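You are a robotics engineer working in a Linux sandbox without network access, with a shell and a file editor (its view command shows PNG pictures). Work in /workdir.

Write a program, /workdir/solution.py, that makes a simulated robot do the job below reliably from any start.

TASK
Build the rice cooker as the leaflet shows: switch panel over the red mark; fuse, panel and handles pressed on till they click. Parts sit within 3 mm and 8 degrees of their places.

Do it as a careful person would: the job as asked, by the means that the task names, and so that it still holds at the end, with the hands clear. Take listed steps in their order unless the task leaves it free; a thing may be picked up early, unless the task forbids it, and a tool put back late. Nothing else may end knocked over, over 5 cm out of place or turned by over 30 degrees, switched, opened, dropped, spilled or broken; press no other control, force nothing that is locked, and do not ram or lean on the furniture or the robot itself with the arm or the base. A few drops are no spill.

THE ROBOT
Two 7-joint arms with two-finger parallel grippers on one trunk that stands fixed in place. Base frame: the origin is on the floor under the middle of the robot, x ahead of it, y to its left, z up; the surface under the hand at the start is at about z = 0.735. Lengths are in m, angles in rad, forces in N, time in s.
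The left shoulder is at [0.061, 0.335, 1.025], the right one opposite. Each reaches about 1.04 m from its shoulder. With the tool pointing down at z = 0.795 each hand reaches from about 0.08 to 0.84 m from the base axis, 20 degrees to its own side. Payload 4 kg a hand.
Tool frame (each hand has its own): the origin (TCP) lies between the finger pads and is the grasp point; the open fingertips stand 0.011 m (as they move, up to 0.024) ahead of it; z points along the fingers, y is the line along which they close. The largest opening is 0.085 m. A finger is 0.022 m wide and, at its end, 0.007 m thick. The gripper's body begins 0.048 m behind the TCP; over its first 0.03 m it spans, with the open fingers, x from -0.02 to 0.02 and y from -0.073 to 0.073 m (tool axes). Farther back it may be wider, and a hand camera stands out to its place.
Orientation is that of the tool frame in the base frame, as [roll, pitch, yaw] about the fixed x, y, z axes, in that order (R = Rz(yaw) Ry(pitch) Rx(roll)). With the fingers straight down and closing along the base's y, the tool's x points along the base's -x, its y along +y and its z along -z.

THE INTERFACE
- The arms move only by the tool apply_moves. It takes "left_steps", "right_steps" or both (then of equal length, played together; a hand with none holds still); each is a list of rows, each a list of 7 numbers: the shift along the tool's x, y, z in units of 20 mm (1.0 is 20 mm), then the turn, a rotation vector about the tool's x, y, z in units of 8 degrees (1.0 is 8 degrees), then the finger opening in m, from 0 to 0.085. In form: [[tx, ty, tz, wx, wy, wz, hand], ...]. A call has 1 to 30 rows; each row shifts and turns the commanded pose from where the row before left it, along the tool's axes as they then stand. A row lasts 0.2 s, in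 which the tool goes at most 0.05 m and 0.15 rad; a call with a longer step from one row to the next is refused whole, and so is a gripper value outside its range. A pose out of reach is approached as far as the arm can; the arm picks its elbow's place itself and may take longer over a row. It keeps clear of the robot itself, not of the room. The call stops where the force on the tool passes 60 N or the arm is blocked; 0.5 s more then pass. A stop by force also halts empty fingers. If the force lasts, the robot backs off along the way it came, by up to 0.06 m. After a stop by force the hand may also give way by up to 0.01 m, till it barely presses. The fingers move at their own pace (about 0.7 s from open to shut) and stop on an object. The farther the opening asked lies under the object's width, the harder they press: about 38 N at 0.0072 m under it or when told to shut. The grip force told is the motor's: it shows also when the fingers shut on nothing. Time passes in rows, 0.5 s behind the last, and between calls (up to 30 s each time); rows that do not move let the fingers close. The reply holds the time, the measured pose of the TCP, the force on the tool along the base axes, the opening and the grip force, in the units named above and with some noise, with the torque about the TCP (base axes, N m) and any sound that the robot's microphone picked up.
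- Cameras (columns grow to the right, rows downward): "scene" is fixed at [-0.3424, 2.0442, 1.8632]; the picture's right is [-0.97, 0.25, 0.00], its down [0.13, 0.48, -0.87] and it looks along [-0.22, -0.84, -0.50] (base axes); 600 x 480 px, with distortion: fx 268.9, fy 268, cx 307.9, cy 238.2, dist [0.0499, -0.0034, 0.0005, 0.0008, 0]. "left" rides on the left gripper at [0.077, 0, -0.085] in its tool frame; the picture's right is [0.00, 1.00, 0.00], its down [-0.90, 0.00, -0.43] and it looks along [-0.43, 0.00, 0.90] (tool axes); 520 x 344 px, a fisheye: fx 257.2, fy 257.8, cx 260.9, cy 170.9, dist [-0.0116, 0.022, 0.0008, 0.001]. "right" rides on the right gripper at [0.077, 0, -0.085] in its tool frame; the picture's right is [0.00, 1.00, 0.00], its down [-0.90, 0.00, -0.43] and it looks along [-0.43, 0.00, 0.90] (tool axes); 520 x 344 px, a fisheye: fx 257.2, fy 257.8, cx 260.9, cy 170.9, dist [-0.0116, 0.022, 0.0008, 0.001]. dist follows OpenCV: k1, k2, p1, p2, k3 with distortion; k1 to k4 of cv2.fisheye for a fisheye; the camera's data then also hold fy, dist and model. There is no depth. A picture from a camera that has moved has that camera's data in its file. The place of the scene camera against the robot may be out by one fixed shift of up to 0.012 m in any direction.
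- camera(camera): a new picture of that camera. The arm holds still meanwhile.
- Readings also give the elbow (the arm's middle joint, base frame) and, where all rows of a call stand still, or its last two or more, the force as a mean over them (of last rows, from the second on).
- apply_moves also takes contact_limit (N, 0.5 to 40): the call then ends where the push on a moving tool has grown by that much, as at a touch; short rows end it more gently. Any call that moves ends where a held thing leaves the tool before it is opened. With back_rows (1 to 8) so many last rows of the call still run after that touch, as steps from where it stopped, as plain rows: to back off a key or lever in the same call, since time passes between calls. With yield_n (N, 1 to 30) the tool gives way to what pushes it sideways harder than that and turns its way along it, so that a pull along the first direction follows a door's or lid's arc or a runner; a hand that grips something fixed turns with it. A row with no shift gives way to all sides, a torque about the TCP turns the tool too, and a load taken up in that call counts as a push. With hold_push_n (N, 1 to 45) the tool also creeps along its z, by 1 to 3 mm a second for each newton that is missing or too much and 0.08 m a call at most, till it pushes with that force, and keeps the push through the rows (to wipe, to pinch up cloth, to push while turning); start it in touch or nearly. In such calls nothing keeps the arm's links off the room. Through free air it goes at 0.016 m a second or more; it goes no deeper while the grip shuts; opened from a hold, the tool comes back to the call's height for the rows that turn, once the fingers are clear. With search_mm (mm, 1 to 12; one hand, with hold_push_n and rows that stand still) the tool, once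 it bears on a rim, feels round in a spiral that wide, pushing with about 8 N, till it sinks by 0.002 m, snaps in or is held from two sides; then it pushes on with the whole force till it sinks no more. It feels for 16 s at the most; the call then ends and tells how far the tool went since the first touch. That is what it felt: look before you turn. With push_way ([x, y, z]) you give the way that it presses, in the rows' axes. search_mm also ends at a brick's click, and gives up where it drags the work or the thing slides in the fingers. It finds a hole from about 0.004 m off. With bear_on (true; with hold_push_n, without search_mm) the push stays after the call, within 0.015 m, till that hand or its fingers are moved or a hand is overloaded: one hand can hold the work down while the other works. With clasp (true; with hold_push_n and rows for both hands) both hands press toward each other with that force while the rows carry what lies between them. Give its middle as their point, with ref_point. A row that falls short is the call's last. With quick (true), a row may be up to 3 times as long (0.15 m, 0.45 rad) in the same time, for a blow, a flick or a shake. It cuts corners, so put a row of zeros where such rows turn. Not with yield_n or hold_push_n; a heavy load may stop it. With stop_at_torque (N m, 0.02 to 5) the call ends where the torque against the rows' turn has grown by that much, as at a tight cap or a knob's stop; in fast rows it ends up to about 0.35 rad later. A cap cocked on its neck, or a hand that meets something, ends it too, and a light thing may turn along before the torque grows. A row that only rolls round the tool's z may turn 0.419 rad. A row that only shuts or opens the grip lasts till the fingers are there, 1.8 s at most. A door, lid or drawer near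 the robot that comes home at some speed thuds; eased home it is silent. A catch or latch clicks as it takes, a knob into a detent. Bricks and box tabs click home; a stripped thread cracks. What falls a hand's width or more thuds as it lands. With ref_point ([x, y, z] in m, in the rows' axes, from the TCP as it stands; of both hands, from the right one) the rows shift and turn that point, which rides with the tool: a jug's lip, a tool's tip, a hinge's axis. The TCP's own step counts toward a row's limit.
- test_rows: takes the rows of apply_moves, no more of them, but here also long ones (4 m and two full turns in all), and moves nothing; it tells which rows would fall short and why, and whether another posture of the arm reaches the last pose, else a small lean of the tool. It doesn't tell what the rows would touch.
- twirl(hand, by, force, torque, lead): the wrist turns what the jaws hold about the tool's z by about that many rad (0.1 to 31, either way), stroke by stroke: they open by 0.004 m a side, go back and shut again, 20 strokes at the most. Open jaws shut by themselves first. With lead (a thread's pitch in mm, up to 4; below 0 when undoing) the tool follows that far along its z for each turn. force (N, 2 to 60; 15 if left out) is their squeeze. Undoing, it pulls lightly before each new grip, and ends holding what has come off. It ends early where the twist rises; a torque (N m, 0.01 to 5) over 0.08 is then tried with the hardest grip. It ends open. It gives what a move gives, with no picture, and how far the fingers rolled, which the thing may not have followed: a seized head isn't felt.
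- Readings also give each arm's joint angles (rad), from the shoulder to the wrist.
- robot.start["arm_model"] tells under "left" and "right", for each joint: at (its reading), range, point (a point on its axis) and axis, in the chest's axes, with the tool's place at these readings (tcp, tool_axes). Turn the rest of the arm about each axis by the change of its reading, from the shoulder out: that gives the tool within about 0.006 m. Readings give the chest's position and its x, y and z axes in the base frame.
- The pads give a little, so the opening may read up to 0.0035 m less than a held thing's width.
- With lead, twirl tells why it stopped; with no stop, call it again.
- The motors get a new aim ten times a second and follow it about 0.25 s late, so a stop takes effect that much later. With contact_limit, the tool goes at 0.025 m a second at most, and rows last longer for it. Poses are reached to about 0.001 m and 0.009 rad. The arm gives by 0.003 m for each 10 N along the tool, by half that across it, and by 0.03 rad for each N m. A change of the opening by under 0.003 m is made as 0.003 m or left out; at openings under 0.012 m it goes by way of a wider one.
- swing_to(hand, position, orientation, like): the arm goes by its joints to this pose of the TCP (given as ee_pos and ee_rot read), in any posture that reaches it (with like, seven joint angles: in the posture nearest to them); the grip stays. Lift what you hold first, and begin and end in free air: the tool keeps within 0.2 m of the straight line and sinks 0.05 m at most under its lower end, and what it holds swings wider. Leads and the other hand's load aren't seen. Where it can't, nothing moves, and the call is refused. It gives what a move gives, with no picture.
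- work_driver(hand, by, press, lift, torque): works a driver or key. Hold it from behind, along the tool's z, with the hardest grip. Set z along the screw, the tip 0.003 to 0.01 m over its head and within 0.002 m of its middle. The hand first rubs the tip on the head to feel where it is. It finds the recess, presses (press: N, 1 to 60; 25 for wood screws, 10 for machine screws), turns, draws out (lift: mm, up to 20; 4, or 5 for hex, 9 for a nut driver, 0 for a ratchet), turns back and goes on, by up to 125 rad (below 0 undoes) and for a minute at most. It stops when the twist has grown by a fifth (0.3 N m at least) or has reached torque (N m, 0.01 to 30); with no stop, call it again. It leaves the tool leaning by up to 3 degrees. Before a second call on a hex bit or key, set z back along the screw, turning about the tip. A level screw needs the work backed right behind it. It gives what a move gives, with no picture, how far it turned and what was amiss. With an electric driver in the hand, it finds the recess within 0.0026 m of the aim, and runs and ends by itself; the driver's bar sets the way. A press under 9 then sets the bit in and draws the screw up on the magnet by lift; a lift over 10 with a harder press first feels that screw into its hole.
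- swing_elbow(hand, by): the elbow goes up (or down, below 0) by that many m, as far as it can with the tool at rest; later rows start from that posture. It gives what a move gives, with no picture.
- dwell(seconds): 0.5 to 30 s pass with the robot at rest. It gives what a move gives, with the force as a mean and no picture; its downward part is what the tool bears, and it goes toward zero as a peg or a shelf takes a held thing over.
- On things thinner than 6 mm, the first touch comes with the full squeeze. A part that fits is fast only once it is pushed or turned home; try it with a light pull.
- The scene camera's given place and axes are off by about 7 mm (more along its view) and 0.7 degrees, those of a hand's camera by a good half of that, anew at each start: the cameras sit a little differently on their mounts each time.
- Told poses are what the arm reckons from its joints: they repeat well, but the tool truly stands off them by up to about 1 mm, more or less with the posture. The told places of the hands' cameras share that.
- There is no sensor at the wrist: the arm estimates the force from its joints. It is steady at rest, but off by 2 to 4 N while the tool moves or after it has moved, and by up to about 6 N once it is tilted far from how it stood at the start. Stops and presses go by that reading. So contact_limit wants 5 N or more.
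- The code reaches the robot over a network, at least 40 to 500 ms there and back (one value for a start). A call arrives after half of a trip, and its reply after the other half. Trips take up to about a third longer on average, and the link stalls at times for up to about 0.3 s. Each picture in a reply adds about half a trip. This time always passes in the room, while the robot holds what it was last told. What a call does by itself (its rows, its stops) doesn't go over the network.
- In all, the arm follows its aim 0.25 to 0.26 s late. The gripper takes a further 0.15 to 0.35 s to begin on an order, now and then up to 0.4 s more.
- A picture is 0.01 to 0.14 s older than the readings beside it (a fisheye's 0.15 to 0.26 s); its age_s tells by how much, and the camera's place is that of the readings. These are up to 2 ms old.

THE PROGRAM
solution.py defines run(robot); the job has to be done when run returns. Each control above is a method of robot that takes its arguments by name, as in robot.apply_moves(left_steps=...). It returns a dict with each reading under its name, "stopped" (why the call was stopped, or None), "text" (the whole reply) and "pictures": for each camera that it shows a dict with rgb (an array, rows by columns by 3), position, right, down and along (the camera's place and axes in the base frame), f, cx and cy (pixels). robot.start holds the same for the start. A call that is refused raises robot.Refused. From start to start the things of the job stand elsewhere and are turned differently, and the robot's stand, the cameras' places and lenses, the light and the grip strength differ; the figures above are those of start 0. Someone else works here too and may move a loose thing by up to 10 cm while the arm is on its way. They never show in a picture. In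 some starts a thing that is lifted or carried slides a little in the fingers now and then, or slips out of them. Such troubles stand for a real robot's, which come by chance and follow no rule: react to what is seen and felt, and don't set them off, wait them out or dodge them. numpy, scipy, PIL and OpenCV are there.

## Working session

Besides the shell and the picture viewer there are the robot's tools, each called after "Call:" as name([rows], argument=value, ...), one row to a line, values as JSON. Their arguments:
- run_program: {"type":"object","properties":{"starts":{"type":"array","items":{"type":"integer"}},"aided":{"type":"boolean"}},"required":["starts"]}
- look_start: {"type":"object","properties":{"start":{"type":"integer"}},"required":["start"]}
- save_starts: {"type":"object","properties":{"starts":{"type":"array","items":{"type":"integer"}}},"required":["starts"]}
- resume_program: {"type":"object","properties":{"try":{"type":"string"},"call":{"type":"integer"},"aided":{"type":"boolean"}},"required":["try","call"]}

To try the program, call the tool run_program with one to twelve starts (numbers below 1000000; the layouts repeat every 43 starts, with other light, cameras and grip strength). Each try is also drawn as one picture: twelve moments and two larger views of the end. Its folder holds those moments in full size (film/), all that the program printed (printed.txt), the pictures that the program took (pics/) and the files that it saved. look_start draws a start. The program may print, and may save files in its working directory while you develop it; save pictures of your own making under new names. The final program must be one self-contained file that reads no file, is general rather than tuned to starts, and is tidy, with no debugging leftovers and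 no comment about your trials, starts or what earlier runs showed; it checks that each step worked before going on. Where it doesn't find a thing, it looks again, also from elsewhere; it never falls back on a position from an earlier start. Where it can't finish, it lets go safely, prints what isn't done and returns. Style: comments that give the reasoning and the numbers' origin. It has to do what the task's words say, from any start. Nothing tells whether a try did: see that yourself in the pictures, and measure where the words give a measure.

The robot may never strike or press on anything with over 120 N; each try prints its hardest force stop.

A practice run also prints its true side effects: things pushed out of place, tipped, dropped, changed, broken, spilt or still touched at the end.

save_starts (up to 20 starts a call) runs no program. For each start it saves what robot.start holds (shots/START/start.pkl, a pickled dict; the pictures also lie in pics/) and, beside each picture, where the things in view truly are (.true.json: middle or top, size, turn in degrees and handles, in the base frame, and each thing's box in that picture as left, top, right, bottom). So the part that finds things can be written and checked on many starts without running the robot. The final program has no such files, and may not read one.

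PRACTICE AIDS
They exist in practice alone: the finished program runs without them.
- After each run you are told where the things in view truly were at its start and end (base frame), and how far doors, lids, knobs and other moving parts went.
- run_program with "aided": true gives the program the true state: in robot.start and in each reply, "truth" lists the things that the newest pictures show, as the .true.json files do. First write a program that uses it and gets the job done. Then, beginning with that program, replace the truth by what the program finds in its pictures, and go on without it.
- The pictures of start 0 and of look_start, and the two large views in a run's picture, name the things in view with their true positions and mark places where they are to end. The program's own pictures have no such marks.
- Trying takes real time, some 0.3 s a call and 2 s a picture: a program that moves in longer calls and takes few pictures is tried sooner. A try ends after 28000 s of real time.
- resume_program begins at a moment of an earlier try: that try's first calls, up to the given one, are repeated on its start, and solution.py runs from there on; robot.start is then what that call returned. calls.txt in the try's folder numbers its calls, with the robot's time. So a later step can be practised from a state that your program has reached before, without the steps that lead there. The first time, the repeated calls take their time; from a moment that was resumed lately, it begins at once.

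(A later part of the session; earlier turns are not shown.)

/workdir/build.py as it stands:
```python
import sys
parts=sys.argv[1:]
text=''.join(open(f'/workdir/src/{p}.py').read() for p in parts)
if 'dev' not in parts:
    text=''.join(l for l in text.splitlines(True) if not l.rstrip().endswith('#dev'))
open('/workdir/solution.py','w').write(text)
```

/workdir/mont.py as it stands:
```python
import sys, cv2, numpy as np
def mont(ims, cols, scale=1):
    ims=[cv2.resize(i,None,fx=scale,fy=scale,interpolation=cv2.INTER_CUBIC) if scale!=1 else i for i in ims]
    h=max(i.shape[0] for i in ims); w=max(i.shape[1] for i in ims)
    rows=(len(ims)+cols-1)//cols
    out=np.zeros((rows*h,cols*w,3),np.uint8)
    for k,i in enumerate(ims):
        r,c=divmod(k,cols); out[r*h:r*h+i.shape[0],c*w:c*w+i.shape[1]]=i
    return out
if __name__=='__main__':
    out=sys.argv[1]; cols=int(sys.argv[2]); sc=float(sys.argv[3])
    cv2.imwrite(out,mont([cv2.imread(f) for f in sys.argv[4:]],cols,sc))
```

Call:
run_program(starts=[676,678,679,680,681,682,683,685,686])

```text
start 676: the program ran to its end; ended at 1305 s after 732 calls; force stops 0; side effects: none; picture: runs/071_start676/film.png
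truly, at the start (base frame, m): rice cooker base middle [0.634, -0.075, 0.748], turned -90.0 degrees; ceramic post middle [0.449, 0.045, 0.746], turned -25.0 degrees; ceramic post middle [0.382, -0.005, 0.746], turned 176.0 degrees; ceramic post middle [0.422, -0.003, 0.746], turned 8.0 degrees; switch arm middle [0.354, -0.134, 0.739], turned -122.0 degrees; heating plate middle [0.431, 0.188, 0.745], turned 24.0 degrees; pot sensor middle [0.758, -0.185, 0.743], turned 157.0 degrees; rice cooker shell middle [0.673, 0.145, 0.785], turned -94.0 degrees; inner pot middle [0.693, -0.334, 0.78], turned -89.0 degrees; rice cooker lid middle [0.501, -0.349, 0.756], turned -1.0 degrees; switch panel middle [0.495, -0.125, 0.743], turned -38.0 degrees; side handle middle [0.523, 0.012, 0.744], turned -2.0 degrees; side handle middle [0.522, -0.23, 0.744], turned 174.0 degrees; steel thumb nut middle [0.48, 0.313, 0.741], turned -90.0 degrees; steel thumb nut middle [0.535, 0.313, 0.741], turned -90.0 degrees; motor end bell middle [0.525, 0.393, 0.754], turned 0.0 degrees
truly, at the end (base frame, m): rice cooker base middle [0.634, -0.075, 0.748], turned -90.0 degrees; heating plate middle [0.634, -0.075, 0.764], turned 30.0 degrees; rice cooker shell middle [0.625, -0.074, 0.801], turned -89.0 degrees; inner pot middle [0.634, -0.074, 0.818], turned -88.0 degrees; rice cooker lid middle [0.634, -0.075, 0.877], turned 1.0 degrees; switch panel middle [0.542, -0.075, 0.787], turned -89.0 degrees; motor end bell middle [0.525, 0.393, 0.754], turned 0.0 degrees; motor stator middle [0.525, 0.478, 0.753], turned 0.0 degrees; steel thumb nut middle [0.48, 0.313, 0.741], turned -90.0 degrees; steel thumb nut middle [0.535, 0.313, 0.741], turned -90.0 degrees; front fan guard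 middle [0.7, 0.371, 0.754], turned 0.0 degrees; motor rotor middle [0.755, 0.508, 0.8], turned -90.0 degrees; guard cap middle [0.755, 0.581, 0.742], turned -90.0 degrees
The rice cooker is built.

start 678: the program ran to its end; ended at 1192 s after 681 calls; force stops 0; side effects: none; picture: runs/071_start678/film.png
truly, at the start (base frame, m): rice cooker base middle [0.651, -0.086, 0.748], turned -94.0 degrees; ceramic post middle [0.458, -0.049, 0.746], turned -49.0 degrees; ceramic post middle [0.763, -0.009, 0.746], turned -122.0 degrees; switch arm middle [0.45, -0.227, 0.739], turned -35.0 degrees; sensor spring middle [0.661, -0.253, 0.741], turned -129.0 degrees; heating plate middle [0.559, 0.114, 0.745], turned 141.0 degrees; pot sensor middle [0.789, -0.234, 0.743], turned -125.0 degrees; rice cooker shell middle [0.751, 0.13, 0.785], turned -90.0 degrees; inner pot middle [0.757, -0.365, 0.78], turned -94.0 degrees; rice cooker lid middle [0.526, -0.398, 0.756], turned -140.0 degrees; thermal fuse middle [0.731, -0.222, 0.741], turned -162.0 degrees; switch panel middle [0.571, -0.233, 0.743], turned -171.0 degrees; side handle middle [0.506, -0.15, 0.744], turned -118.0 degrees; side handle middle [0.516, -0.05, 0.744], turned -123.0 degrees; steel thumb nut middle [0.53, 0.313, 0.741], turned -90.0 degrees; steel thumb nut middle [0.585, 0.313, 0.741], turned -90.0 degrees
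truly, at the end (base frame, m): rice cooker base middle [0.652, -0.085, 0.748], turned -94.0 degrees; rice cooker shell middle [0.643, -0.084, 0.801], turned -94.0 degrees; inner pot middle [0.652, -0.085, 0.818], turned -97.0 degrees; rice cooker lid middle [0.652, -0.085, 0.877], turned -143.0 degrees; switch panel middle [0.561, -0.079, 0.787], turned -93.0 degrees; side handle middle [0.646, -0.179, 0.83], turned -94.0 degrees; side handle middle [0.658, 0.009, 0.83], turned 87.0 degrees; motor end bell middle [0.575, 0.393, 0.754], turned 0.0 degrees; motor stator middle [0.575, 0.478, 0.753], turned 0.0 degrees; front fan guard middle [0.75, 0.371, 0.754], turned 0.0 degrees; motor rotor middle [0.805, 0.508, 0.8], turned -90.0 degrees; guard cap middle [0.805, 0.581, 0.742], turned -90.0 degrees
The rice cooker is built.

start 679: the program ran to its end; ended at 1594 s after 797 calls; force stops 0; side effects: none; picture: runs/071_start679/film.png
truly, at the start (base frame, m): rice cooker base middle [0.614, -0.118, 0.748], turned -95.0 degrees; ceramic post middle [0.462, 0.09, 0.746], turned 117.0 degrees; ceramic post middle [0.65, -0.247, 0.746], turned 55.0 degrees; ceramic post middle [0.509, 0.053, 0.746], turned -149.0 degrees; switch arm middle [0.467, -0.203, 0.739], turned 79.0 degrees; sensor spring middle [0.737, -0.196, 0.741], turned 5.0 degrees; heating plate middle [0.364, 0.096, 0.745], turned -100.0 degrees; pot sensor middle [0.746, -0.119, 0.743], turned 67.0 degrees; rice cooker shell middle [0.688, 0.146, 0.785], turned -88.0 degrees; inner pot middle [0.696, -0.365, 0.78], turned -78.0 degrees; rice cooker lid middle [0.482, -0.351, 0.756], turned -61.0 degrees; switch panel middle [0.468, -0.073, 0.743], turned -3.0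 degrees; side handle middle [0.461, -0.144, 0.744], turned -52.0 degrees; side handle middle [0.391, -0.064, 0.744], turned -112.0 degrees; steel thumb nut middle [0.535, 0.313, 0.741], turned -90.0 degrees; steel thumb nut middle [0.48, 0.313, 0.741], turned -90.0 degrees
truly, at the end (base frame, m): rice cooker base middle [0.615, -0.118, 0.748], turned -95.0 degrees; rice cooker shell middle [0.606, -0.117, 0.801], turned -97.0 degrees; inner pot middle [0.615, -0.118, 0.818], turned -84.0 degrees; rice cooker lid middle [0.615, -0.118, 0.877], turned -67.0 degrees; switch panel middle [0.525, -0.107, 0.787], turned -97.0 degrees; side handle middle [0.604, -0.212, 0.83], turned -97.0 degrees; motor end bell middle [0.525, 0.393, 0.754], turned 0.0 degrees; motor stator middle [0.525, 0.478, 0.753], turned 0.0 degrees; front fan guard middle [0.7, 0.371, 0.754], turned 0.0 degrees; motor rotor middle [0.755, 0.508, 0.8], turned -90.0 degrees; guard cap middle [0.755, 0.581, 0.742], turned -90.0 degrees
The rice cooker is built.

start 680: the program ran to its end; ended at 1756 s after 776 calls; force stops 0; side effects: none; picture: runs/071_start680/film.png
truly, at the start (base frame, m): rice cooker base middle [0.619, -0.088, 0.748], turned -87.0 degrees; ceramic post middle [0.506, -0.197, 0.746], turned -71.0 degrees; ceramic post middle [0.403, -0.207, 0.746], turned -91.0 degrees; ceramic post middle [0.466, -0.219, 0.746], turned -25.0 degrees; switch arm middle [0.446, -0.127, 0.739], turned -127.0 degrees; sensor spring middle [0.693, -0.201, 0.741], turned -21.0 degrees; heating plate middle [0.496, 0.094, 0.745], turned -110.0 degrees; pot sensor middle [0.75, -0.207, 0.743], turned 81.0 degrees; rice cooker shell middle [0.701, 0.13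, 0.785], turned -90.0 degrees; inner pot middle [0.704, -0.374, 0.78], turned -82.0 degrees; rice cooker lid middle [0.495, -0.396, 0.756], turned -61.0 degrees; thermal fuse middle [0.471, 0.225, 0.741], turned 40.0 degrees; switch panel middle [0.614, -0.234, 0.743], turned 165.0 degrees; side handle middle [0.375, 0.123, 0.744], turned -63.0 degrees; side handle middle [0.37, -0.054, 0.744], turned -17.0 degrees; steel thumb nut middle [0.48, 0.313, 0.741], turned -90.0 degrees
truly, at the end (base frame, m): rice cooker base middle [0.62, -0.088, 0.748], turned -86.0 degrees; heating plate middle [0.62, -0.087, 0.764], turned -86.0 degrees; rice cooker shell middle [0.611, -0.088, 0.801], turned -86.0 degrees; inner pot middle [0.62, -0.088, 0.818], turned -79.0 degrees; rice cooker lid middle [0.62, -0.087, 0.877], turned -56.0 degrees; switch panel middle [0.529, -0.094, 0.787], turned -86.0 degrees; motor end bell middle [0.525, 0.393, 0.754], turned 0.0 degrees; motor stator middle [0.525, 0.478, 0.753], turned 0.0 degrees; steel thumb nut middle [0.48, 0.313, 0.741], turned -90.0 degrees; steel thumb nut middle [0.535, 0.313, 0.741], turned -90.0 degrees; front fan guard middle [0.7, 0.371, 0.754], turned 0.0 degrees; motor rotor middle [0.755, 0.508, 0.8], turned -90.0 degrees; guard cap middle [0.755, 0.581, 0.742], turned -90.0 degrees
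the switch panel has slipped out of the fingers; looking again
The rice cooker is built.

start 681: the program ran to its end; ended at 1803 s after 971 calls; force stops 0; side effects: none; picture: runs/071_start681/film.png
truly, at the start (base frame, m): rice cooker base middle [0.686, -0.11, 0.748], turned -87.0 degrees; ceramic post middle [0.467, -0.117, 0.746], turned 119.0 degrees; ceramic post middle [0.473, -0.063, 0.746], turned -121.0 degrees; ceramic post middle [0.435, -0.006, 0.746], turned -172.0 degrees; switch arm middle [0.542, -0.188, 0.739], turned -47.0 degrees; sensor spring middle [0.542, -0.041, 0.741], turned 171.0 degrees; heating plate middle [0.51, 0.183, 0.745], turned 147.0 degrees; rice cooker shell middle [0.737, 0.098, 0.785], turned -88.0 degrees; inner pot middle [0.765, -0.36, 0.78], turned -90.0 degrees; rice cooker lid middle [0.497, -0.386, 0.756], turned -23.0 degrees; thermal fuse middle [0.727, -0.234, 0.741], turned -42.0 degrees; switch panel middle [0.419, -0.223, 0.743], turned -135.0 degrees; side handle middle [0.551, 0.033, 0.744], turned -167.0 degrees; side handle middle [0.642, -0.316, 0.744], turned 177.0 degrees; steel thumb nut middle [0.53, 0.313, 0.741], turned -90.0 degrees; steel thumb nut middle [0.585, 0.313, 0.741], turned -90.0 degrees
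truly, at the end (base frame, m): rice cooker base middle [0.688, -0.109, 0.748], turned -87.0 degrees; heating plate middle [0.688, -0.109, 0.764], turned 153.0 degrees; rice cooker shell middle [0.678, -0.109, 0.801], turned -88.0 degrees; inner pot middle [0.687, -0.109, 0.818], turned -87.0 degrees; rice cooker lid middle [0.687, -0.109, 0.877], turned -21.0 degrees; switch panel middle [0.596, -0.112, 0.787], turned -89.0 degrees; side handle middle [0.69, -0.203, 0.83], turned -88.0 degrees; side handle middle [0.684, -0.015, 0.83], turned 92.0 degrees; motor end bell middle [0.575, 0.393, 0.754], turned 0.0 degrees; motor stator middle [0.575, 0.478, 0.753], turned 0.0 degrees; steel thumb nut middle [0.585, 0.313, 0.741], turned -90.0 degrees; front fan guard middle [0.75, 0.371, 0.754], turned 0.0 degrees; motor rotor middle [0.805, 0.508, 0.8], turned -90.0 degrees; guard cap middle [0.805, 0.581, 0.742], turned -90.0 degrees
the side handle has slipped out of the fingers; looking again
the side handle does not go into its seat; looking again
The rice cooker is built.

start 682: the program ran to its end; ended at 1324 s after 702 calls; force stops 0; side effects: none; picture: runs/071_start682/film.png
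truly, at the start (base frame, m): rice cooker base middle [0.652, -0.183, 0.748], turned -97.0 degrees; ceramic post middle [0.438, -0.197, 0.746], turned -126.0 degrees; ceramic post middle [0.626, -0.372, 0.746], turned -38.0 degrees; ceramic post middle [0.592, 0.02, 0.746], turned -151.0 degrees; switch arm middle [0.454, -0.315, 0.739], turned -111.0 degrees; sensor spring middle [0.634, -0.331, 0.741], turned -51.0 degrees; heating plate middle [0.467, 0.029, 0.745], turned -66.0 degrees; pot sensor middle [0.683, -0.316, 0.743], turned -37.0 degrees; rice cooker shell middle [0.734, 0.048, 0.785], turned -90.0 degrees; inner pot middle [0.765, -0.46, 0.78], turned -90.0 degrees; rice cooker lid middle [0.564, -0.486, 0.756], turned 4.0 degrees; thermal fuse middle [0.766, -0.351, 0.741], turned -129.0 degrees; switch panel middle [0.489, -0.1, 0.743], turned 154.0 degrees; side handle middle [0.499, -0.167, 0.744], turned 98.0 degrees; side handle middle [0.56, -0.321, 0.744], turned -98.0 degrees; steel thumb nut middle [0.53, 0.213, 0.741], turned -90.0 degrees
truly, at the end (base frame, m): rice cooker base middle [0.653, -0.183, 0.748], turned -96.0 degrees; rice cooker shell middle [0.644, -0.182, 0.801], turned -95.0 degrees; inner pot middle [0.653, -0.183, 0.818], turned -94.0 degrees; rice cooker lid middle [0.653, -0.183, 0.877], turned 1.0 degrees; switch panel middle [0.562, -0.176, 0.787], turned -95.0 degrees; side handle middle [0.661, -0.089, 0.83], turned 85.0 degrees; side handle middle [0.645, -0.277, 0.83], turned -96.0 degrees; motor end bell middle [0.575, 0.293, 0.754], turned 0.0 degrees; motor stator middle [0.575, 0.378, 0.753], turned 0.0 degrees; steel thumb nut middle [0.585, 0.213, 0.741], turned -90.0 degrees; front fan guard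 middle [0.75, 0.271, 0.754], turned 0.0 degrees; motor rotor middle [0.805, 0.408, 0.8], turned -90.0 degrees; guard cap middle [0.805, 0.481, 0.742], turned -90.0 degrees
the shell has slipped out of the fingers; looking again
The rice cooker is built.

start 683: the program ran to its end; ended at 1411 s after 796 calls; force stops 0; side effects: none; picture: runs/071_start683/film.png
truly, at the start (base frame, m): rice cooker base middle [0.624, -0.076, 0.748], turned -95.0 degrees; ceramic post middle [0.494, -0.193, 0.746], turned 34.0 degrees; ceramic post middle [0.48, -0.119, 0.746], turned 164.0 degrees; ceramic post middle [0.42, -0.069, 0.746], turned 72.0 degrees; switch arm middle [0.617, -0.248, 0.739], turned 92.0 degrees; sensor spring middle [0.759, -0.011, 0.741], turned -48.0 degrees; heating plate middle [0.386, 0.144, 0.745], turned -111.0 degrees; pot sensor middle [0.537, -0.245, 0.743], turned 163.0 degrees; rice cooker shell middle [0.62, 0.152, 0.785], turned -89.0 degrees; inner pot middle [0.697, -0.371, 0.78], turned -89.0 degrees; rice cooker lid middle [0.5, -0.368, 0.756], turned 175.0 degrees; thermal fuse middle [0.468, -0.065, 0.741], turned 94.0 degrees; switch panel middle [0.747, -0.23, 0.743], turned -148.0 degrees; side handle middle [0.751, -0.141, 0.744], turned -90.0 degrees; side handle middle [0.394, -0.136, 0.744], turned -151.0 degrees; steel thumb nut middle [0.535, 0.313, 0.741], turned -90.0 degrees
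truly, at the end (base frame, m): rice cooker base middle [0.625, -0.076, 0.748], turned -95.0 degrees; heating plate middle [0.625, -0.076, 0.764], turned -96.0 degrees; pot sensor middle [0.625, -0.075, 0.771], turned 163.0 degrees; rice cooker shell middle [0.616, -0.074, 0.801], turned -96.0 degrees; inner pot middle [0.625, -0.075, 0.818], turned -81.0 degrees; rice cooker lid middle [0.624, -0.075, 0.877], turned 168.0 degrees; switch panel middle [0.534, -0.065, 0.787], turned -95.0 degrees; side handle middle [0.635, 0.019, 0.83], turned -95.0 degrees; side handle middle [0.614, -0.169, 0.83], turned -97.0 degrees; motor end bell middle [0.525, 0.393, 0.754], turned 0.0 degrees; motor stator middle [0.525, 0.478, 0.753], turned 0.0 degrees; steel thumb nut middle [0.48, 0.313, 0.741], turned -90.0 degrees; steel thumb nut middle [0.535, 0.313, 0.741], turned -90.0 degrees; front fan guard middle [0.7, 0.371, 0.754], turned 0.0 degrees; motor rotor middle [0.755, 0.508, 0.8], turned -90.0 degrees; guard cap middle [0.755, 0.581, 0.742], turned -90.0 degrees
the fingers did not close on the ceramic post; looking again
the inner pot has slipped out of the fingers; looking again
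The rice cooker is built.

start 685: the program ran to its end; ended at 1376 s after 783 calls; force stops 0; side effects: none; picture: runs/071_start685/film.png
truly, at the start (base frame, m): rice cooker base middle [0.667, -0.173, 0.748], turned -96.0 degrees; ceramic post middle [0.6, -0.037, 0.746], turned -114.0 degrees; ceramic post middle [0.82, -0.16, 0.746], turned -62.0 degrees; ceramic post middle [0.421, -0.241, 0.746], turned 13.0 degrees; switch arm middle [0.431, -0.133, 0.739], turned -20.0 degrees; sensor spring middle [0.532, -0.017, 0.741], turned -14.0 degrees; heating plate middle [0.528, 0.122, 0.745], turned -161.0 degrees; pot sensor middle [0.456, -0.295, 0.743], turned -30.0 degrees; rice cooker shell middle [0.732, 0.106, 0.785], turned -97.0 degrees; inner pot middle [0.726, -0.418, 0.78], turned 179.0 degrees; rice cooker lid middle [0.507, -0.426, 0.756], turned -1.0 degrees; thermal fuse middle [0.682, -0.049, 0.741], turned 175.0 degrees; switch panel middle [0.525, -0.152, 0.743], turned -21.0 degrees; side handle middle [0.452, -0.013, 0.744], turned -10.0 degrees; side handle middle [0.806, -0.089, 0.744], turned 112.0 degrees; steel thumb nut middle [0.53, 0.263, 0.741], turned -90.0 degrees
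truly, at the end (base frame, m): rice cooker base middle [0.667, -0.172, 0.748], turned -95.0 degrees; heating plate middle [0.668, -0.172, 0.764], turned 145.0 degrees; pot sensor middle [0.668, -0.173, 0.771], turned -38.0 degrees; rice cooker shell middle [0.659, -0.171, 0.801], turned -94.0 degrees; inner pot middle [0.669, -0.172, 0.818], turned 175.0 degrees; rice cooker lid middle [0.668, -0.173, 0.877], turned -5.0 degrees; switch panel middle [0.577, -0.166, 0.787], turned -94.0 degrees; side handle middle [0.675, -0.078, 0.83], turned -94.0 degrees; side handle middle [0.662, -0.266, 0.83], turned 85.0 degrees; motor end bell middle [0.575, 0.343, 0.754], turned 0.0 degrees; motor stator middle [0.575, 0.428, 0.753], turned 0.0 degrees; front fan guard middle [0.75, 0.321, 0.754], turned 0.0 degrees; motor rotor middle [0.805, 0.458, 0.8], turned -90.0 degrees; guard cap middle [0.805, 0.531, 0.742], turned -90.0 degrees
the fingers did not close on the ceramic post; looking again
The rice cooker is built.

start 686: the program ran to its end; ended at 2071 s after 1201 calls; force stops 0; side effects: none; picture: runs/071_start686/film.png
truly, at the start (base frame, m): rice cooker base middle [0.655, -0.088, 0.748], turned -102.0 degrees; ceramic post middle [0.444, -0.101, 0.746], turned -152.0 degrees; ceramic post middle [0.488, -0.118, 0.746], turned 93.0 degrees; ceramic post middle [0.522, 0.004, 0.746], turned -22.0 degrees; switch arm middle [0.355, -0.038, 0.739], turned -102.0 degrees; sensor spring middle [0.767, -0.235, 0.741], turned -86.0 degrees; heating plate middle [0.366, 0.095, 0.745], turned 107.0 degrees; pot sensor middle [0.49, -0.16, 0.743], turned 149.0 degrees; rice cooker shell middle [0.656, 0.155, 0.785], turned -87.0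 degrees; inner pot middle [0.715, -0.36, 0.78], turned -90.0 degrees; rice cooker lid middle [0.528, -0.374, 0.756], turned -97.0 degrees; thermal fuse middle [0.54, -0.218, 0.741], turned -95.0 degrees; switch panel middle [0.7, -0.224, 0.743], turned 11.0 degrees; side handle middle [0.505, 0.224, 0.744], turned 33.0 degrees; side handle middle [0.429, -0.172, 0.744], turned -166.0 degrees; steel thumb nut middle [0.48, 0.313, 0.741], turned -90.0 degrees
truly, at the end (base frame, m): rice cooker base middle [0.656, -0.088, 0.748], turned -102.0 degrees; heating plate middle [0.657, -0.088, 0.764], turned 139.0 degrees; pot sensor middle [0.657, -0.088, 0.771], turned 150.0 degrees; rice cooker shell middle [0.647, -0.087, 0.801], turned -100.0 degrees; inner pot middle [0.656, -0.089, 0.818], turned -86.0 degrees; rice cooker lid middle [0.657, -0.09, 0.877], turned -93.0 degrees; switch panel middle [0.566, -0.073, 0.787], turned -100.0 degrees; side handle middle [0.673, 0.004, 0.83], turned 80.0 degrees; side handle middle [0.64, -0.182, 0.83], turned -102.0 degrees; motor end bell middle [0.525, 0.393, 0.754], turned 0.0 degrees; motor stator middle [0.525, 0.478, 0.753], turned 0.0 degrees; front fan guard middle [0.7, 0.371, 0.754], turned 0.0 degrees; motor rotor middle [0.755, 0.508, 0.8], turned -90.0 degrees; guard cap middle [0.755, 0.581, 0.742], turned -90.0 degrees
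the ceramic post is not where it was; looking again
the thermal fuse is not where it was; looking again
the thermal fuse is not where it was; looking again
the thermal fuse is not where it was; looking again
the shell is not where it was; looking again
the shell is not where it was; looking again
the shell is not where it was; looking again
The rice cooker is built.
```

```bash
cd /workdir; python sheet.py 71; python - <<'E'
import cv2
im=cv2.imread('v/sheet.png'); print(im.shape)
h=im.shape[0]//9
cv2.imwrite('v/s1.png',im[:5*h]); cv2.imwrite('v/s2.png',im[5*h:])
E
```

```text
(2304, 1280, 3)
```

View /workdir/v/s1.png

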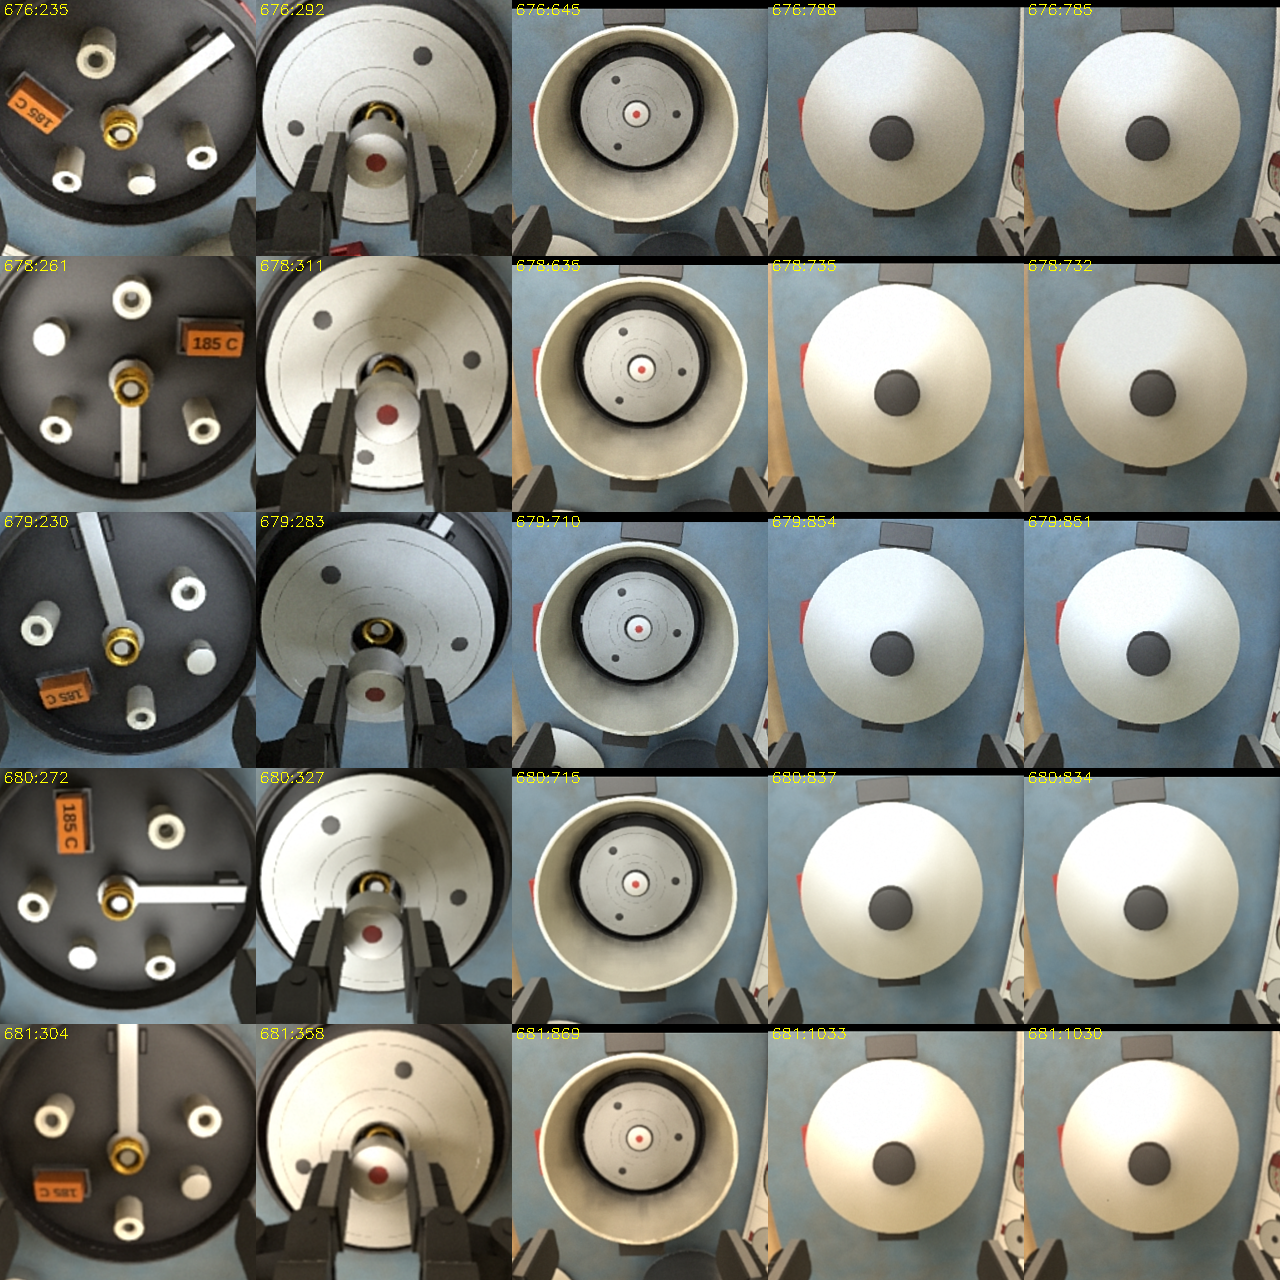

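View /workdir/v/s2.png

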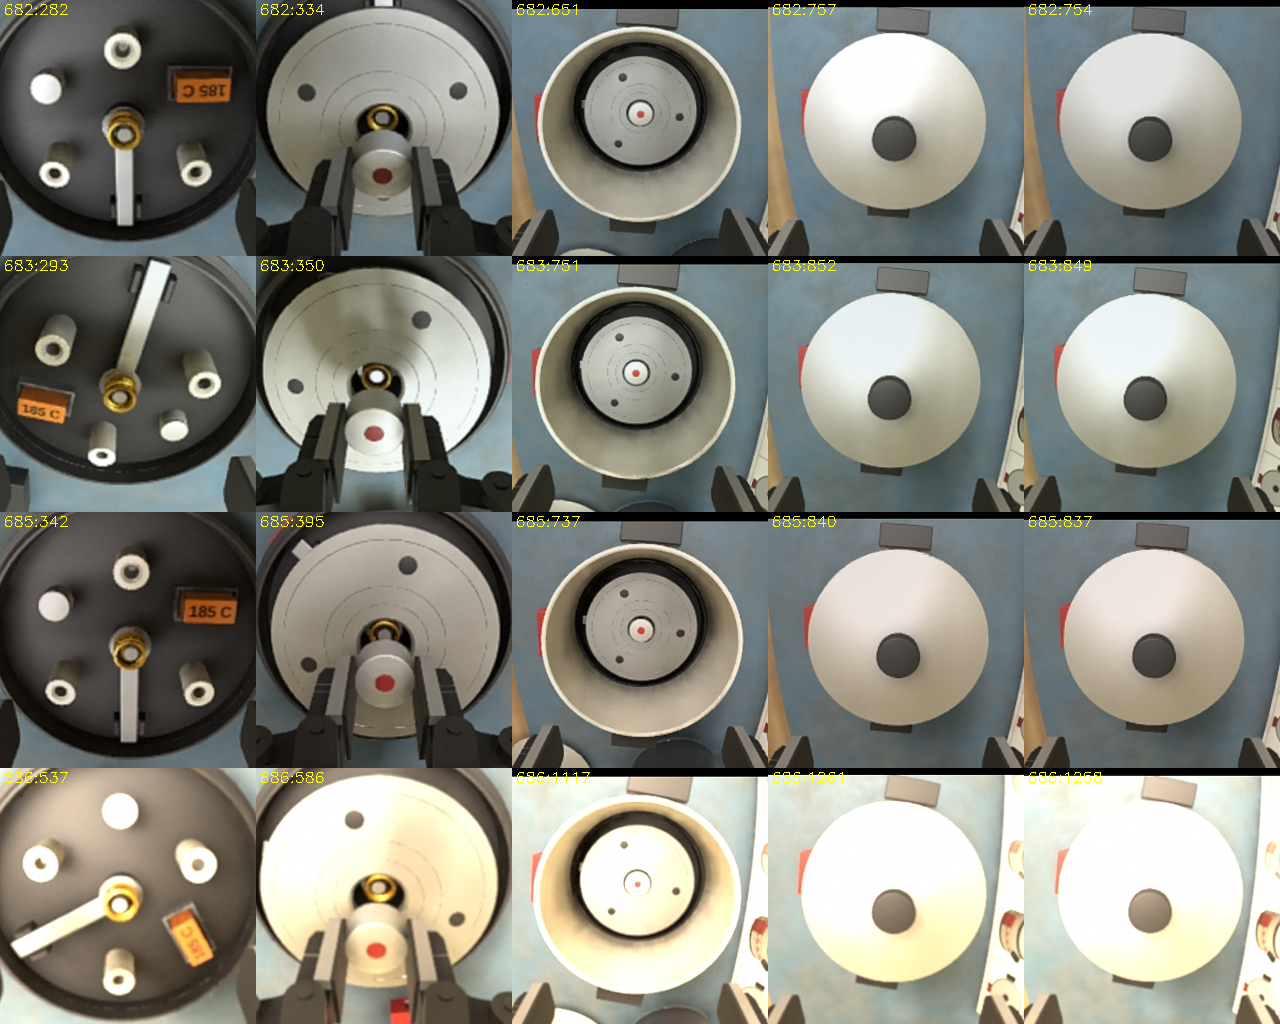

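```bash
cd /workdir; ls runs/071_start686 | head; cat runs/071_start686/printed.txt; grep -n "is not where it was" solution.py; grep -n "looking again" solution.py; sed -n '/^def run/,$p' solution.py | head -120
```

```text
calls.txt
film
film.png
pics
printed.txt
solution.py
the ceramic post is not where it was; looking again
the thermal fuse is not where it was; looking again
the thermal fuse is not where it was; looking again
the thermal fuse is not where it was; looking again
the shell is not where it was; looking again
the shell is not where it was; looking again
the shell is not where it was; looking again
The rice cooker is built.
1983:                    raise Trouble(f"the {thing.kind.name} is not where it was")
2053:            raise Trouble(f"the {thing.kind.name} is not where it was")
2064:                raise Trouble(f"the {host.kind.name} is not where it was")
2478:                print(f"{mishap}; looking again")
def run(robot):
    job, mishaps = Job(robot), (Trouble, robot.Refused)
    job.build(mishaps)
    job.withdraw(mishaps)
    left = [step.kind.name for step in job.steps_left()]
    print("Not mounted: " + ", ".join(left) if left else "The rice cooker is built.")
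```

View /workdir/runs/071_start686/film.png

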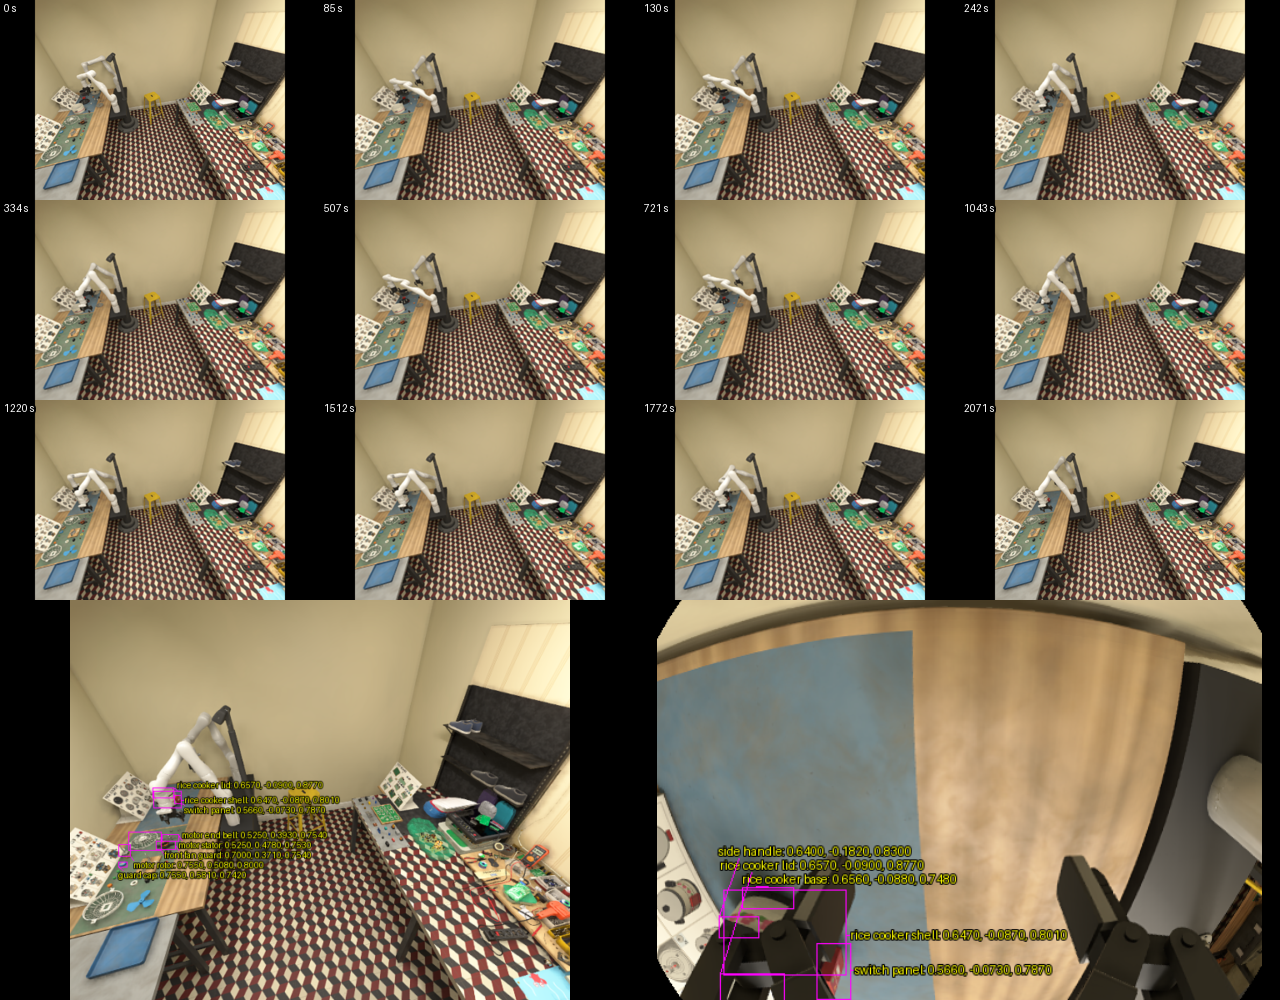

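```bash
cd /workdir; sed -n 1940,2075p solution.py; echo ......; sed -n 2440,2501p solution.py
```

```text
            corners = [other.middle[:2] - 0.1, other.middle[:2] + 0.1]
            if kind in LARGE and kind is step.kind and other.kind is step.host:
                yield from candidates(kind, 2, corners, (other.pose @ step.seat)[2, 3], shots, [])
            elif kind not in LARGE and other.kind in FLOORS:
                floor = other.pose[2, 3] + FLOORS[other.kind]
                yield from candidates(kind, 2, corners, floor, shots, others)

    def search(self, kind, shots, enough):
        """Find the missing parts of this kind: those that fit best, if they fit well enough."""
        others, step, dropped = self.around(None), self.steps_left()[0], kind in self.handled
        # A few more candidates are fitted than parts are missing, and yet more at a second look.
        count = COUNTS[kind] - len(self.all(kind)) + (1 if kind in LARGE else 7 if self.rounds > 1 else 2)
        found = list(candidates(kind, count, self.bench.corners, BENCH_Z, shots, others))
        if dropped and kind is LEVER:                     # on its edge, it looks much the same from afar
            found += [Thing(kind, resting(kind, *flat.middle[:2], 0, flat.pose[:3, :3] @ ON_EDGE))
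                      for flat in found]
        found += self.landings(kind, shots) if dropped else []
        if dropped and kind in LARGE and enough < CERTAIN:            # so slow that it comes last
            found += leaning(kind, 5, self.bench.corners, shots, others)
        seated = [Thing(kind, host.pose @ step.seat) for host in self.all(step.host)
                  if dropped and kind is step.kind]
        shares = {thing: fit_found(thing, shots, others, dropped) for thing in found + seated}
        for thing in sorted(shares, key=shares.get, reverse=True):
            # What lies in or on the work overlaps it in the model, so it needs the better proof.
            if any(collide(thing, other) for other in self.bench.things):
                proven = ((thing in seated or kind in LARGE) and shares[thing] > CERTAIN
                          and has_colour(thing, shots, others)
                          and not only_look_alike(thing, shots, others))
            else:
                proven = shares[thing] > (CERTAIN if thing in seated else enough)
            if proven and len(self.all(kind)) < COUNTS[kind]:
                self.bench.things.append(thing)

    def check_loose_things(self, shot):
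        """Someone may have moved a part into the hand's way; it is then missing from its place."""
        for thing in self.bench.things:
            # Only what is near enough and in plain sight can be judged from one picture.
            near = np.linalg.norm(thing.middle - shot.place) < 0.25 + 2 * thing.kind.reach
            in_sight = shot.shows(carry(thing.pose, thing.kind.core), self.around(thing)).mean()
            if not thing.host and near and in_sight > (0.4 if thing.kind in LARGE else 0.9):
                with supposing(thing, thing.pose):
                    fit = refine([thing], [shot], self.around(thing), ON_BENCH / 2)
                if fit.count > 30 and fit.share < CONVINCING / 2:
                    raise Trouble(f"the {thing.kind.name} is not where it was")

    # ------------------------------------------------------------ looking closely

    def look_at(self, thing, normal):
        """A picture of a small thing's face with this normal, as close and as square as can be;
        or None. The hand stands beside the line of sight."""
        points = carry(thing.pose, thing.kind.skin)
        points = points[points @ normal > (points @ normal).max() - 2 * MM]
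        views = [(unit(np.r_[polar(1, bearing), slope]), bearing * DEG, distance * MM + thing.kind.reach)
                 for bearing in range(0, 360, 20) for slope in (0.85, 1.4)
                 for distance in (115, 145, 180, 230)]
        hands = sorted(self.hands, key=lambda hand: np.linalg.norm(hand.aim[:3, 3] - thing.middle))
        for out, bearing, distance in sorted(views, key=lambda view: -view[0] @ normal / view[2]):
            for hand, twist, lean in itertools.product(hands, (45, -45, 85, -85), (15, 0)):
                axes = tool_axes(bearing + twist * DEG, lean * DEG * unit(np.cross(Z, out)))
                tool = frame(thing.middle + distance * out - axes @ CAMERA, axes)
                if (out @ normal > 0.45 and hand.chain.leeway(tool) > 0
                        and hand.imagine(tool).shows(points, self.around(thing)).mean() > 0.95
                        and self.bench.gap(hand, [tool], hand_balls(OPEN)) > 10 * MM
                        and self.bench.way(hand, hand.aim, hand.angles, tool, OPEN)):
                    return self.approach(hand, tool, OPEN)
        return None

    def look_down(self, thing, heading, hands=None):
        """A picture from above with all of a large thing's rim in it; or None. High over the far
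        side of the bench, the hand has to lean to get there."""
        for lean, hand, aside in itertools.product((0, 8, 16), hands or (self.right, self.left),
                                                   (0, 30, -30, 60, -60)):
            axes = tool_axes((heading + aside) * DEG, -lean * DEG * Y)
            tool = frame(carry(thing.pose, thing.kind.high * Z) + axes @ (-20 * MM, 0, -90 * MM), axes)
            if hand.chain.leeway(tool) > 0 and self.bench.way(hand, hand.aim, hand.angles, tool, OPEN):
                return self.approach(hand, tool, OPEN)
        return None

    def gauge(self, hand, base):
        """An arm may stand up to 3 mm higher or lower than it reads, which would spoil every close
        fit. The size of the base in a picture from above tells the height to about 0.4 mm."""
        shot = None if hand.gauged else self.look_down(base, 90, [hand])
        if shot:
            with supposing(base, base.pose):
                fit = refit(base, [shot], self.around(base), np.r_[[3 * MM] * 3, 0, 0, 2 * DEG],
                            dict.fromkeys(range(3), np.linspace(-6, 6, 9) * MM))
                droop = base.pose[2, 3] - BENCH_Z + UNDERSIZE
            hand.gauged = fit.share > CERTAIN
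            if hand.gauged and abs(droop) > MM:
                hand.correct_height(droop)

    def read_faces(self, thing):
        """Look at a block from the sides that may bear its marks until it is clear how it lies.
        If it stays unclear, the likelier pose stands."""
        normals = [side * thing.pose[:3, :3] @ mark.normal for mark in thing.kind.marks for side in (1, -1)]
        sightings = []
        for normal in sorted(normals, key=lambda normal: (abs(normal[2]) > 0.5, normal[0])):
            shot = None if thing.faces_known else self.look_at(thing, normal)
            if shot:
                self.locate(thing, shot)
                sightings.append((shot, thing.middle))
                thing.faces_known = read_faces(thing, sightings, self.around(thing)) > 0.5

    def locate(self, thing, shot):
        """Fit a loose thing to a close picture."""
        before, others = thing.pose, self.around(thing)
        fit = settle(thing, [shot], others, 8 * MM, 8 * DEG)
        if apart(thing.pose, before)[0] > 5 * MM:         # the best fit may lie farther on
            fit = settle(thing, [shot], others, 12 * MM, 20 * DEG)
        if fit.count < PLENTY / 2:                        # a neighbour hides it
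            thing.pose = before
        elif not borne_out(thing, fit, [shot], others):
            thing.pose = before
            raise Trouble(f"the {thing.kind.name} is not where it was")

    def refit_host(self, host, shot, screens=()):
        """Fit the part that takes the next one; it slides easily on the mat."""
        before, shifts = host.pose, np.linspace(-12, 12, 21) * MM
        fit = refit(host, [shot], [*self.around(host), *screens], HOST_DOUBT,
                    {0: shifts, 1: shifts, 5: np.linspace(-6, 6, 9) * DEG})
        # With few samples, it takes three in four to rule out chance.
        if fit.share < (CONVINCING if fit.count > PLENTY else 0.75) or fit.count < PLENTY / 2:
            host.pose = before
            if fit.count > PLENTY:                        # else the load hides it
                raise Trouble(f"the {host.kind.name} is not where it was")

    def refit_load(self, hand, shot):
        """A large or long load may have swung or slid in its grip. A small one is mostly hidden
        by the fingers, but they centre it."""
        thing, axes = hand.load, shot.tool[:3, :3]
        before = thing.pose = shot.tool @ hand.hold
        if thing.kind not in LARGE + [PANEL]:
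            return
        spans = {2: np.arange(-2, 11) * MM, 4: np.arange(-9, 10, 3) * DEG,
                 5: [0] if thing.kind.round else np.arange(-10, 11, 2) * DEG}
        doubt = np.r_[1.5 * MM, 1 * MM, 1.5 * MM, 2 * DEG, 2 * DEG, 1 * DEG]
......
        move = self.planner.next_move(thing, seats, step.hover)
        if move is None:
            self.push_clear(thing)
            raise Trouble(f"no grip could bring the {thing.kind.name} to its seat")
        if any(move.goal is seat for seat in seats):
            return self.seat(move, step, host)
        self.shift(move)
        return False

    def stand_clear(self, hand):
        """After a mishap: put back what the hand still holds, let go, and rise straight up."""
        thing, shut_on_something = hand.load, hand.opening > hand.asked + 1.5 * MM
        if thing and shut_on_something:
            self.put_back(hand)
        elif thing:
            self.bench.things = self.bench.apart_from(thing)
            hand.load = None
        elif shut_on_something:
            hand.grip(hand.opening + 6 * MM)
        if hand.aim[2, 3] < BENCH_Z + OVER_ALL:
            hand.ease_to(hand.chain.drawn_in(raised(hand.aim, HOVER)))

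    def build(self, mishaps):
        """Work through the leaflet. After a mishap the bench is looked over anew."""
        sure = bool(self.bench.things)
        while self.steps_left() and self.troubles[self.steps_left()[0]] < TRIES:
            step = self.steps_left()[0]
            try:
                if not sure:
                    for hand in self.hands:
                        self.stand_clear(hand)
                    self.take_stock()
                    sure = True
                else:
                    self.mount(step)
                    # The shell overhangs the base and hides what it comes down on.
                    sure = SHELL_STEP not in self.steps_left()[:1]
            except mishaps as mishap:
                print(f"{mishap}; looking again")
                self.troubles[step] += 1
                sure = False

    def withdraw(self, mishaps):
        """Leave the work with empty hands, well clear of it."""
        for hand in self.hands:
            with suppress(*mishaps):
                self.stand_clear(hand)
            if hand.load:                                 # no way back: set it down right here
                with suppress(*mishaps):
                    hand.sink_to(BENCH_Z, 2 * MM)
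                    self.let_go(hand, hand.load)
        for hand in sorted(self.hands, key=lambda hand: -hand.aim[2, 3]) if self.bench.furniture else []:
            with suppress(*mishaps):
                self.park(hand)


def run(robot):
    job, mishaps = Job(robot), (Trouble, robot.Refused)
    job.build(mishaps)
    job.withdraw(mishaps)
    left = [step.kind.name for step in job.steps_left()]
    print("Not mounted: " + ", ".join(left) if left else "The rice cooker is built.")
```

```bash
cd /workdir; head -5 runs/071_start686/calls.txt; ls runs/071_start686/pics | wc -l; ls runs/071_start686/pics | head; cat calls.py | head -30; cat final.sh b.sh; ls src
```

```text
1 6.9 s apply_moves
2 8.2 s apply_moves
3 9.8 s swing_elbow
4 16.4 s apply_moves
5 17.8 s apply_moves
688
000_left.json
000_left.png
000_right.json
000_right.png
000_scene.json
000_scene.png
008_right.json
008_right.png
010_right.json
010_right.png
from dl import *
import sys
run,st,a,b=map(int,sys.argv[1:5]);L,shots=load(run,st)
for i in range(a,b+1):
    n,k,r=L[i];side='left' if 'left_steps' in k or k.get('camera')=='left' or k.get('hand')=='left' else 'right'
    if n=='camera': print(i,'camera',[(t['name'][-6:],np.round(np.array(t['centre'])/MM).astype(int).tolist(),t['tilt']) for t in r.get('truth') or [] if any(w in t['name'] for w in sys.argv[5:])]);continue
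    rows=np.array(k.get(side+'_steps',[[0]*7]))
    print(i,side[0],len(rows),'sum',np.round(rows[:,:3].sum(0)*20,1),'lim' if 'contact_limit' in k else '',k.get('hold_push_n',''),np.round(np.array(r[side+'_ee_pos'])/MM,1),'F',np.round(r[side+'_ft_force'],1),'op',round(r[side+'_opening']/MM,1),round(r[side+'_grip_force']),str(r['stopped'] or '')[:40],r.get('heard',''))
cd /workdir && python build.py p0_head p1_shapes p2_vision p2b_find p3_arm p4_plan p5_job && python -m py_compile solution.py
cd /workdir && python build.py p0_head p1_shapes p2_vision p2b_find p3_arm p4_plan p5_job dev "$@" && python -m py_compile solution.py
dev.py
p0_head.py
p1_shapes.py
p2_vision.py
p2b_find.py
p3_arm.py
p4_plan.py
p5_job.py
x.py
```

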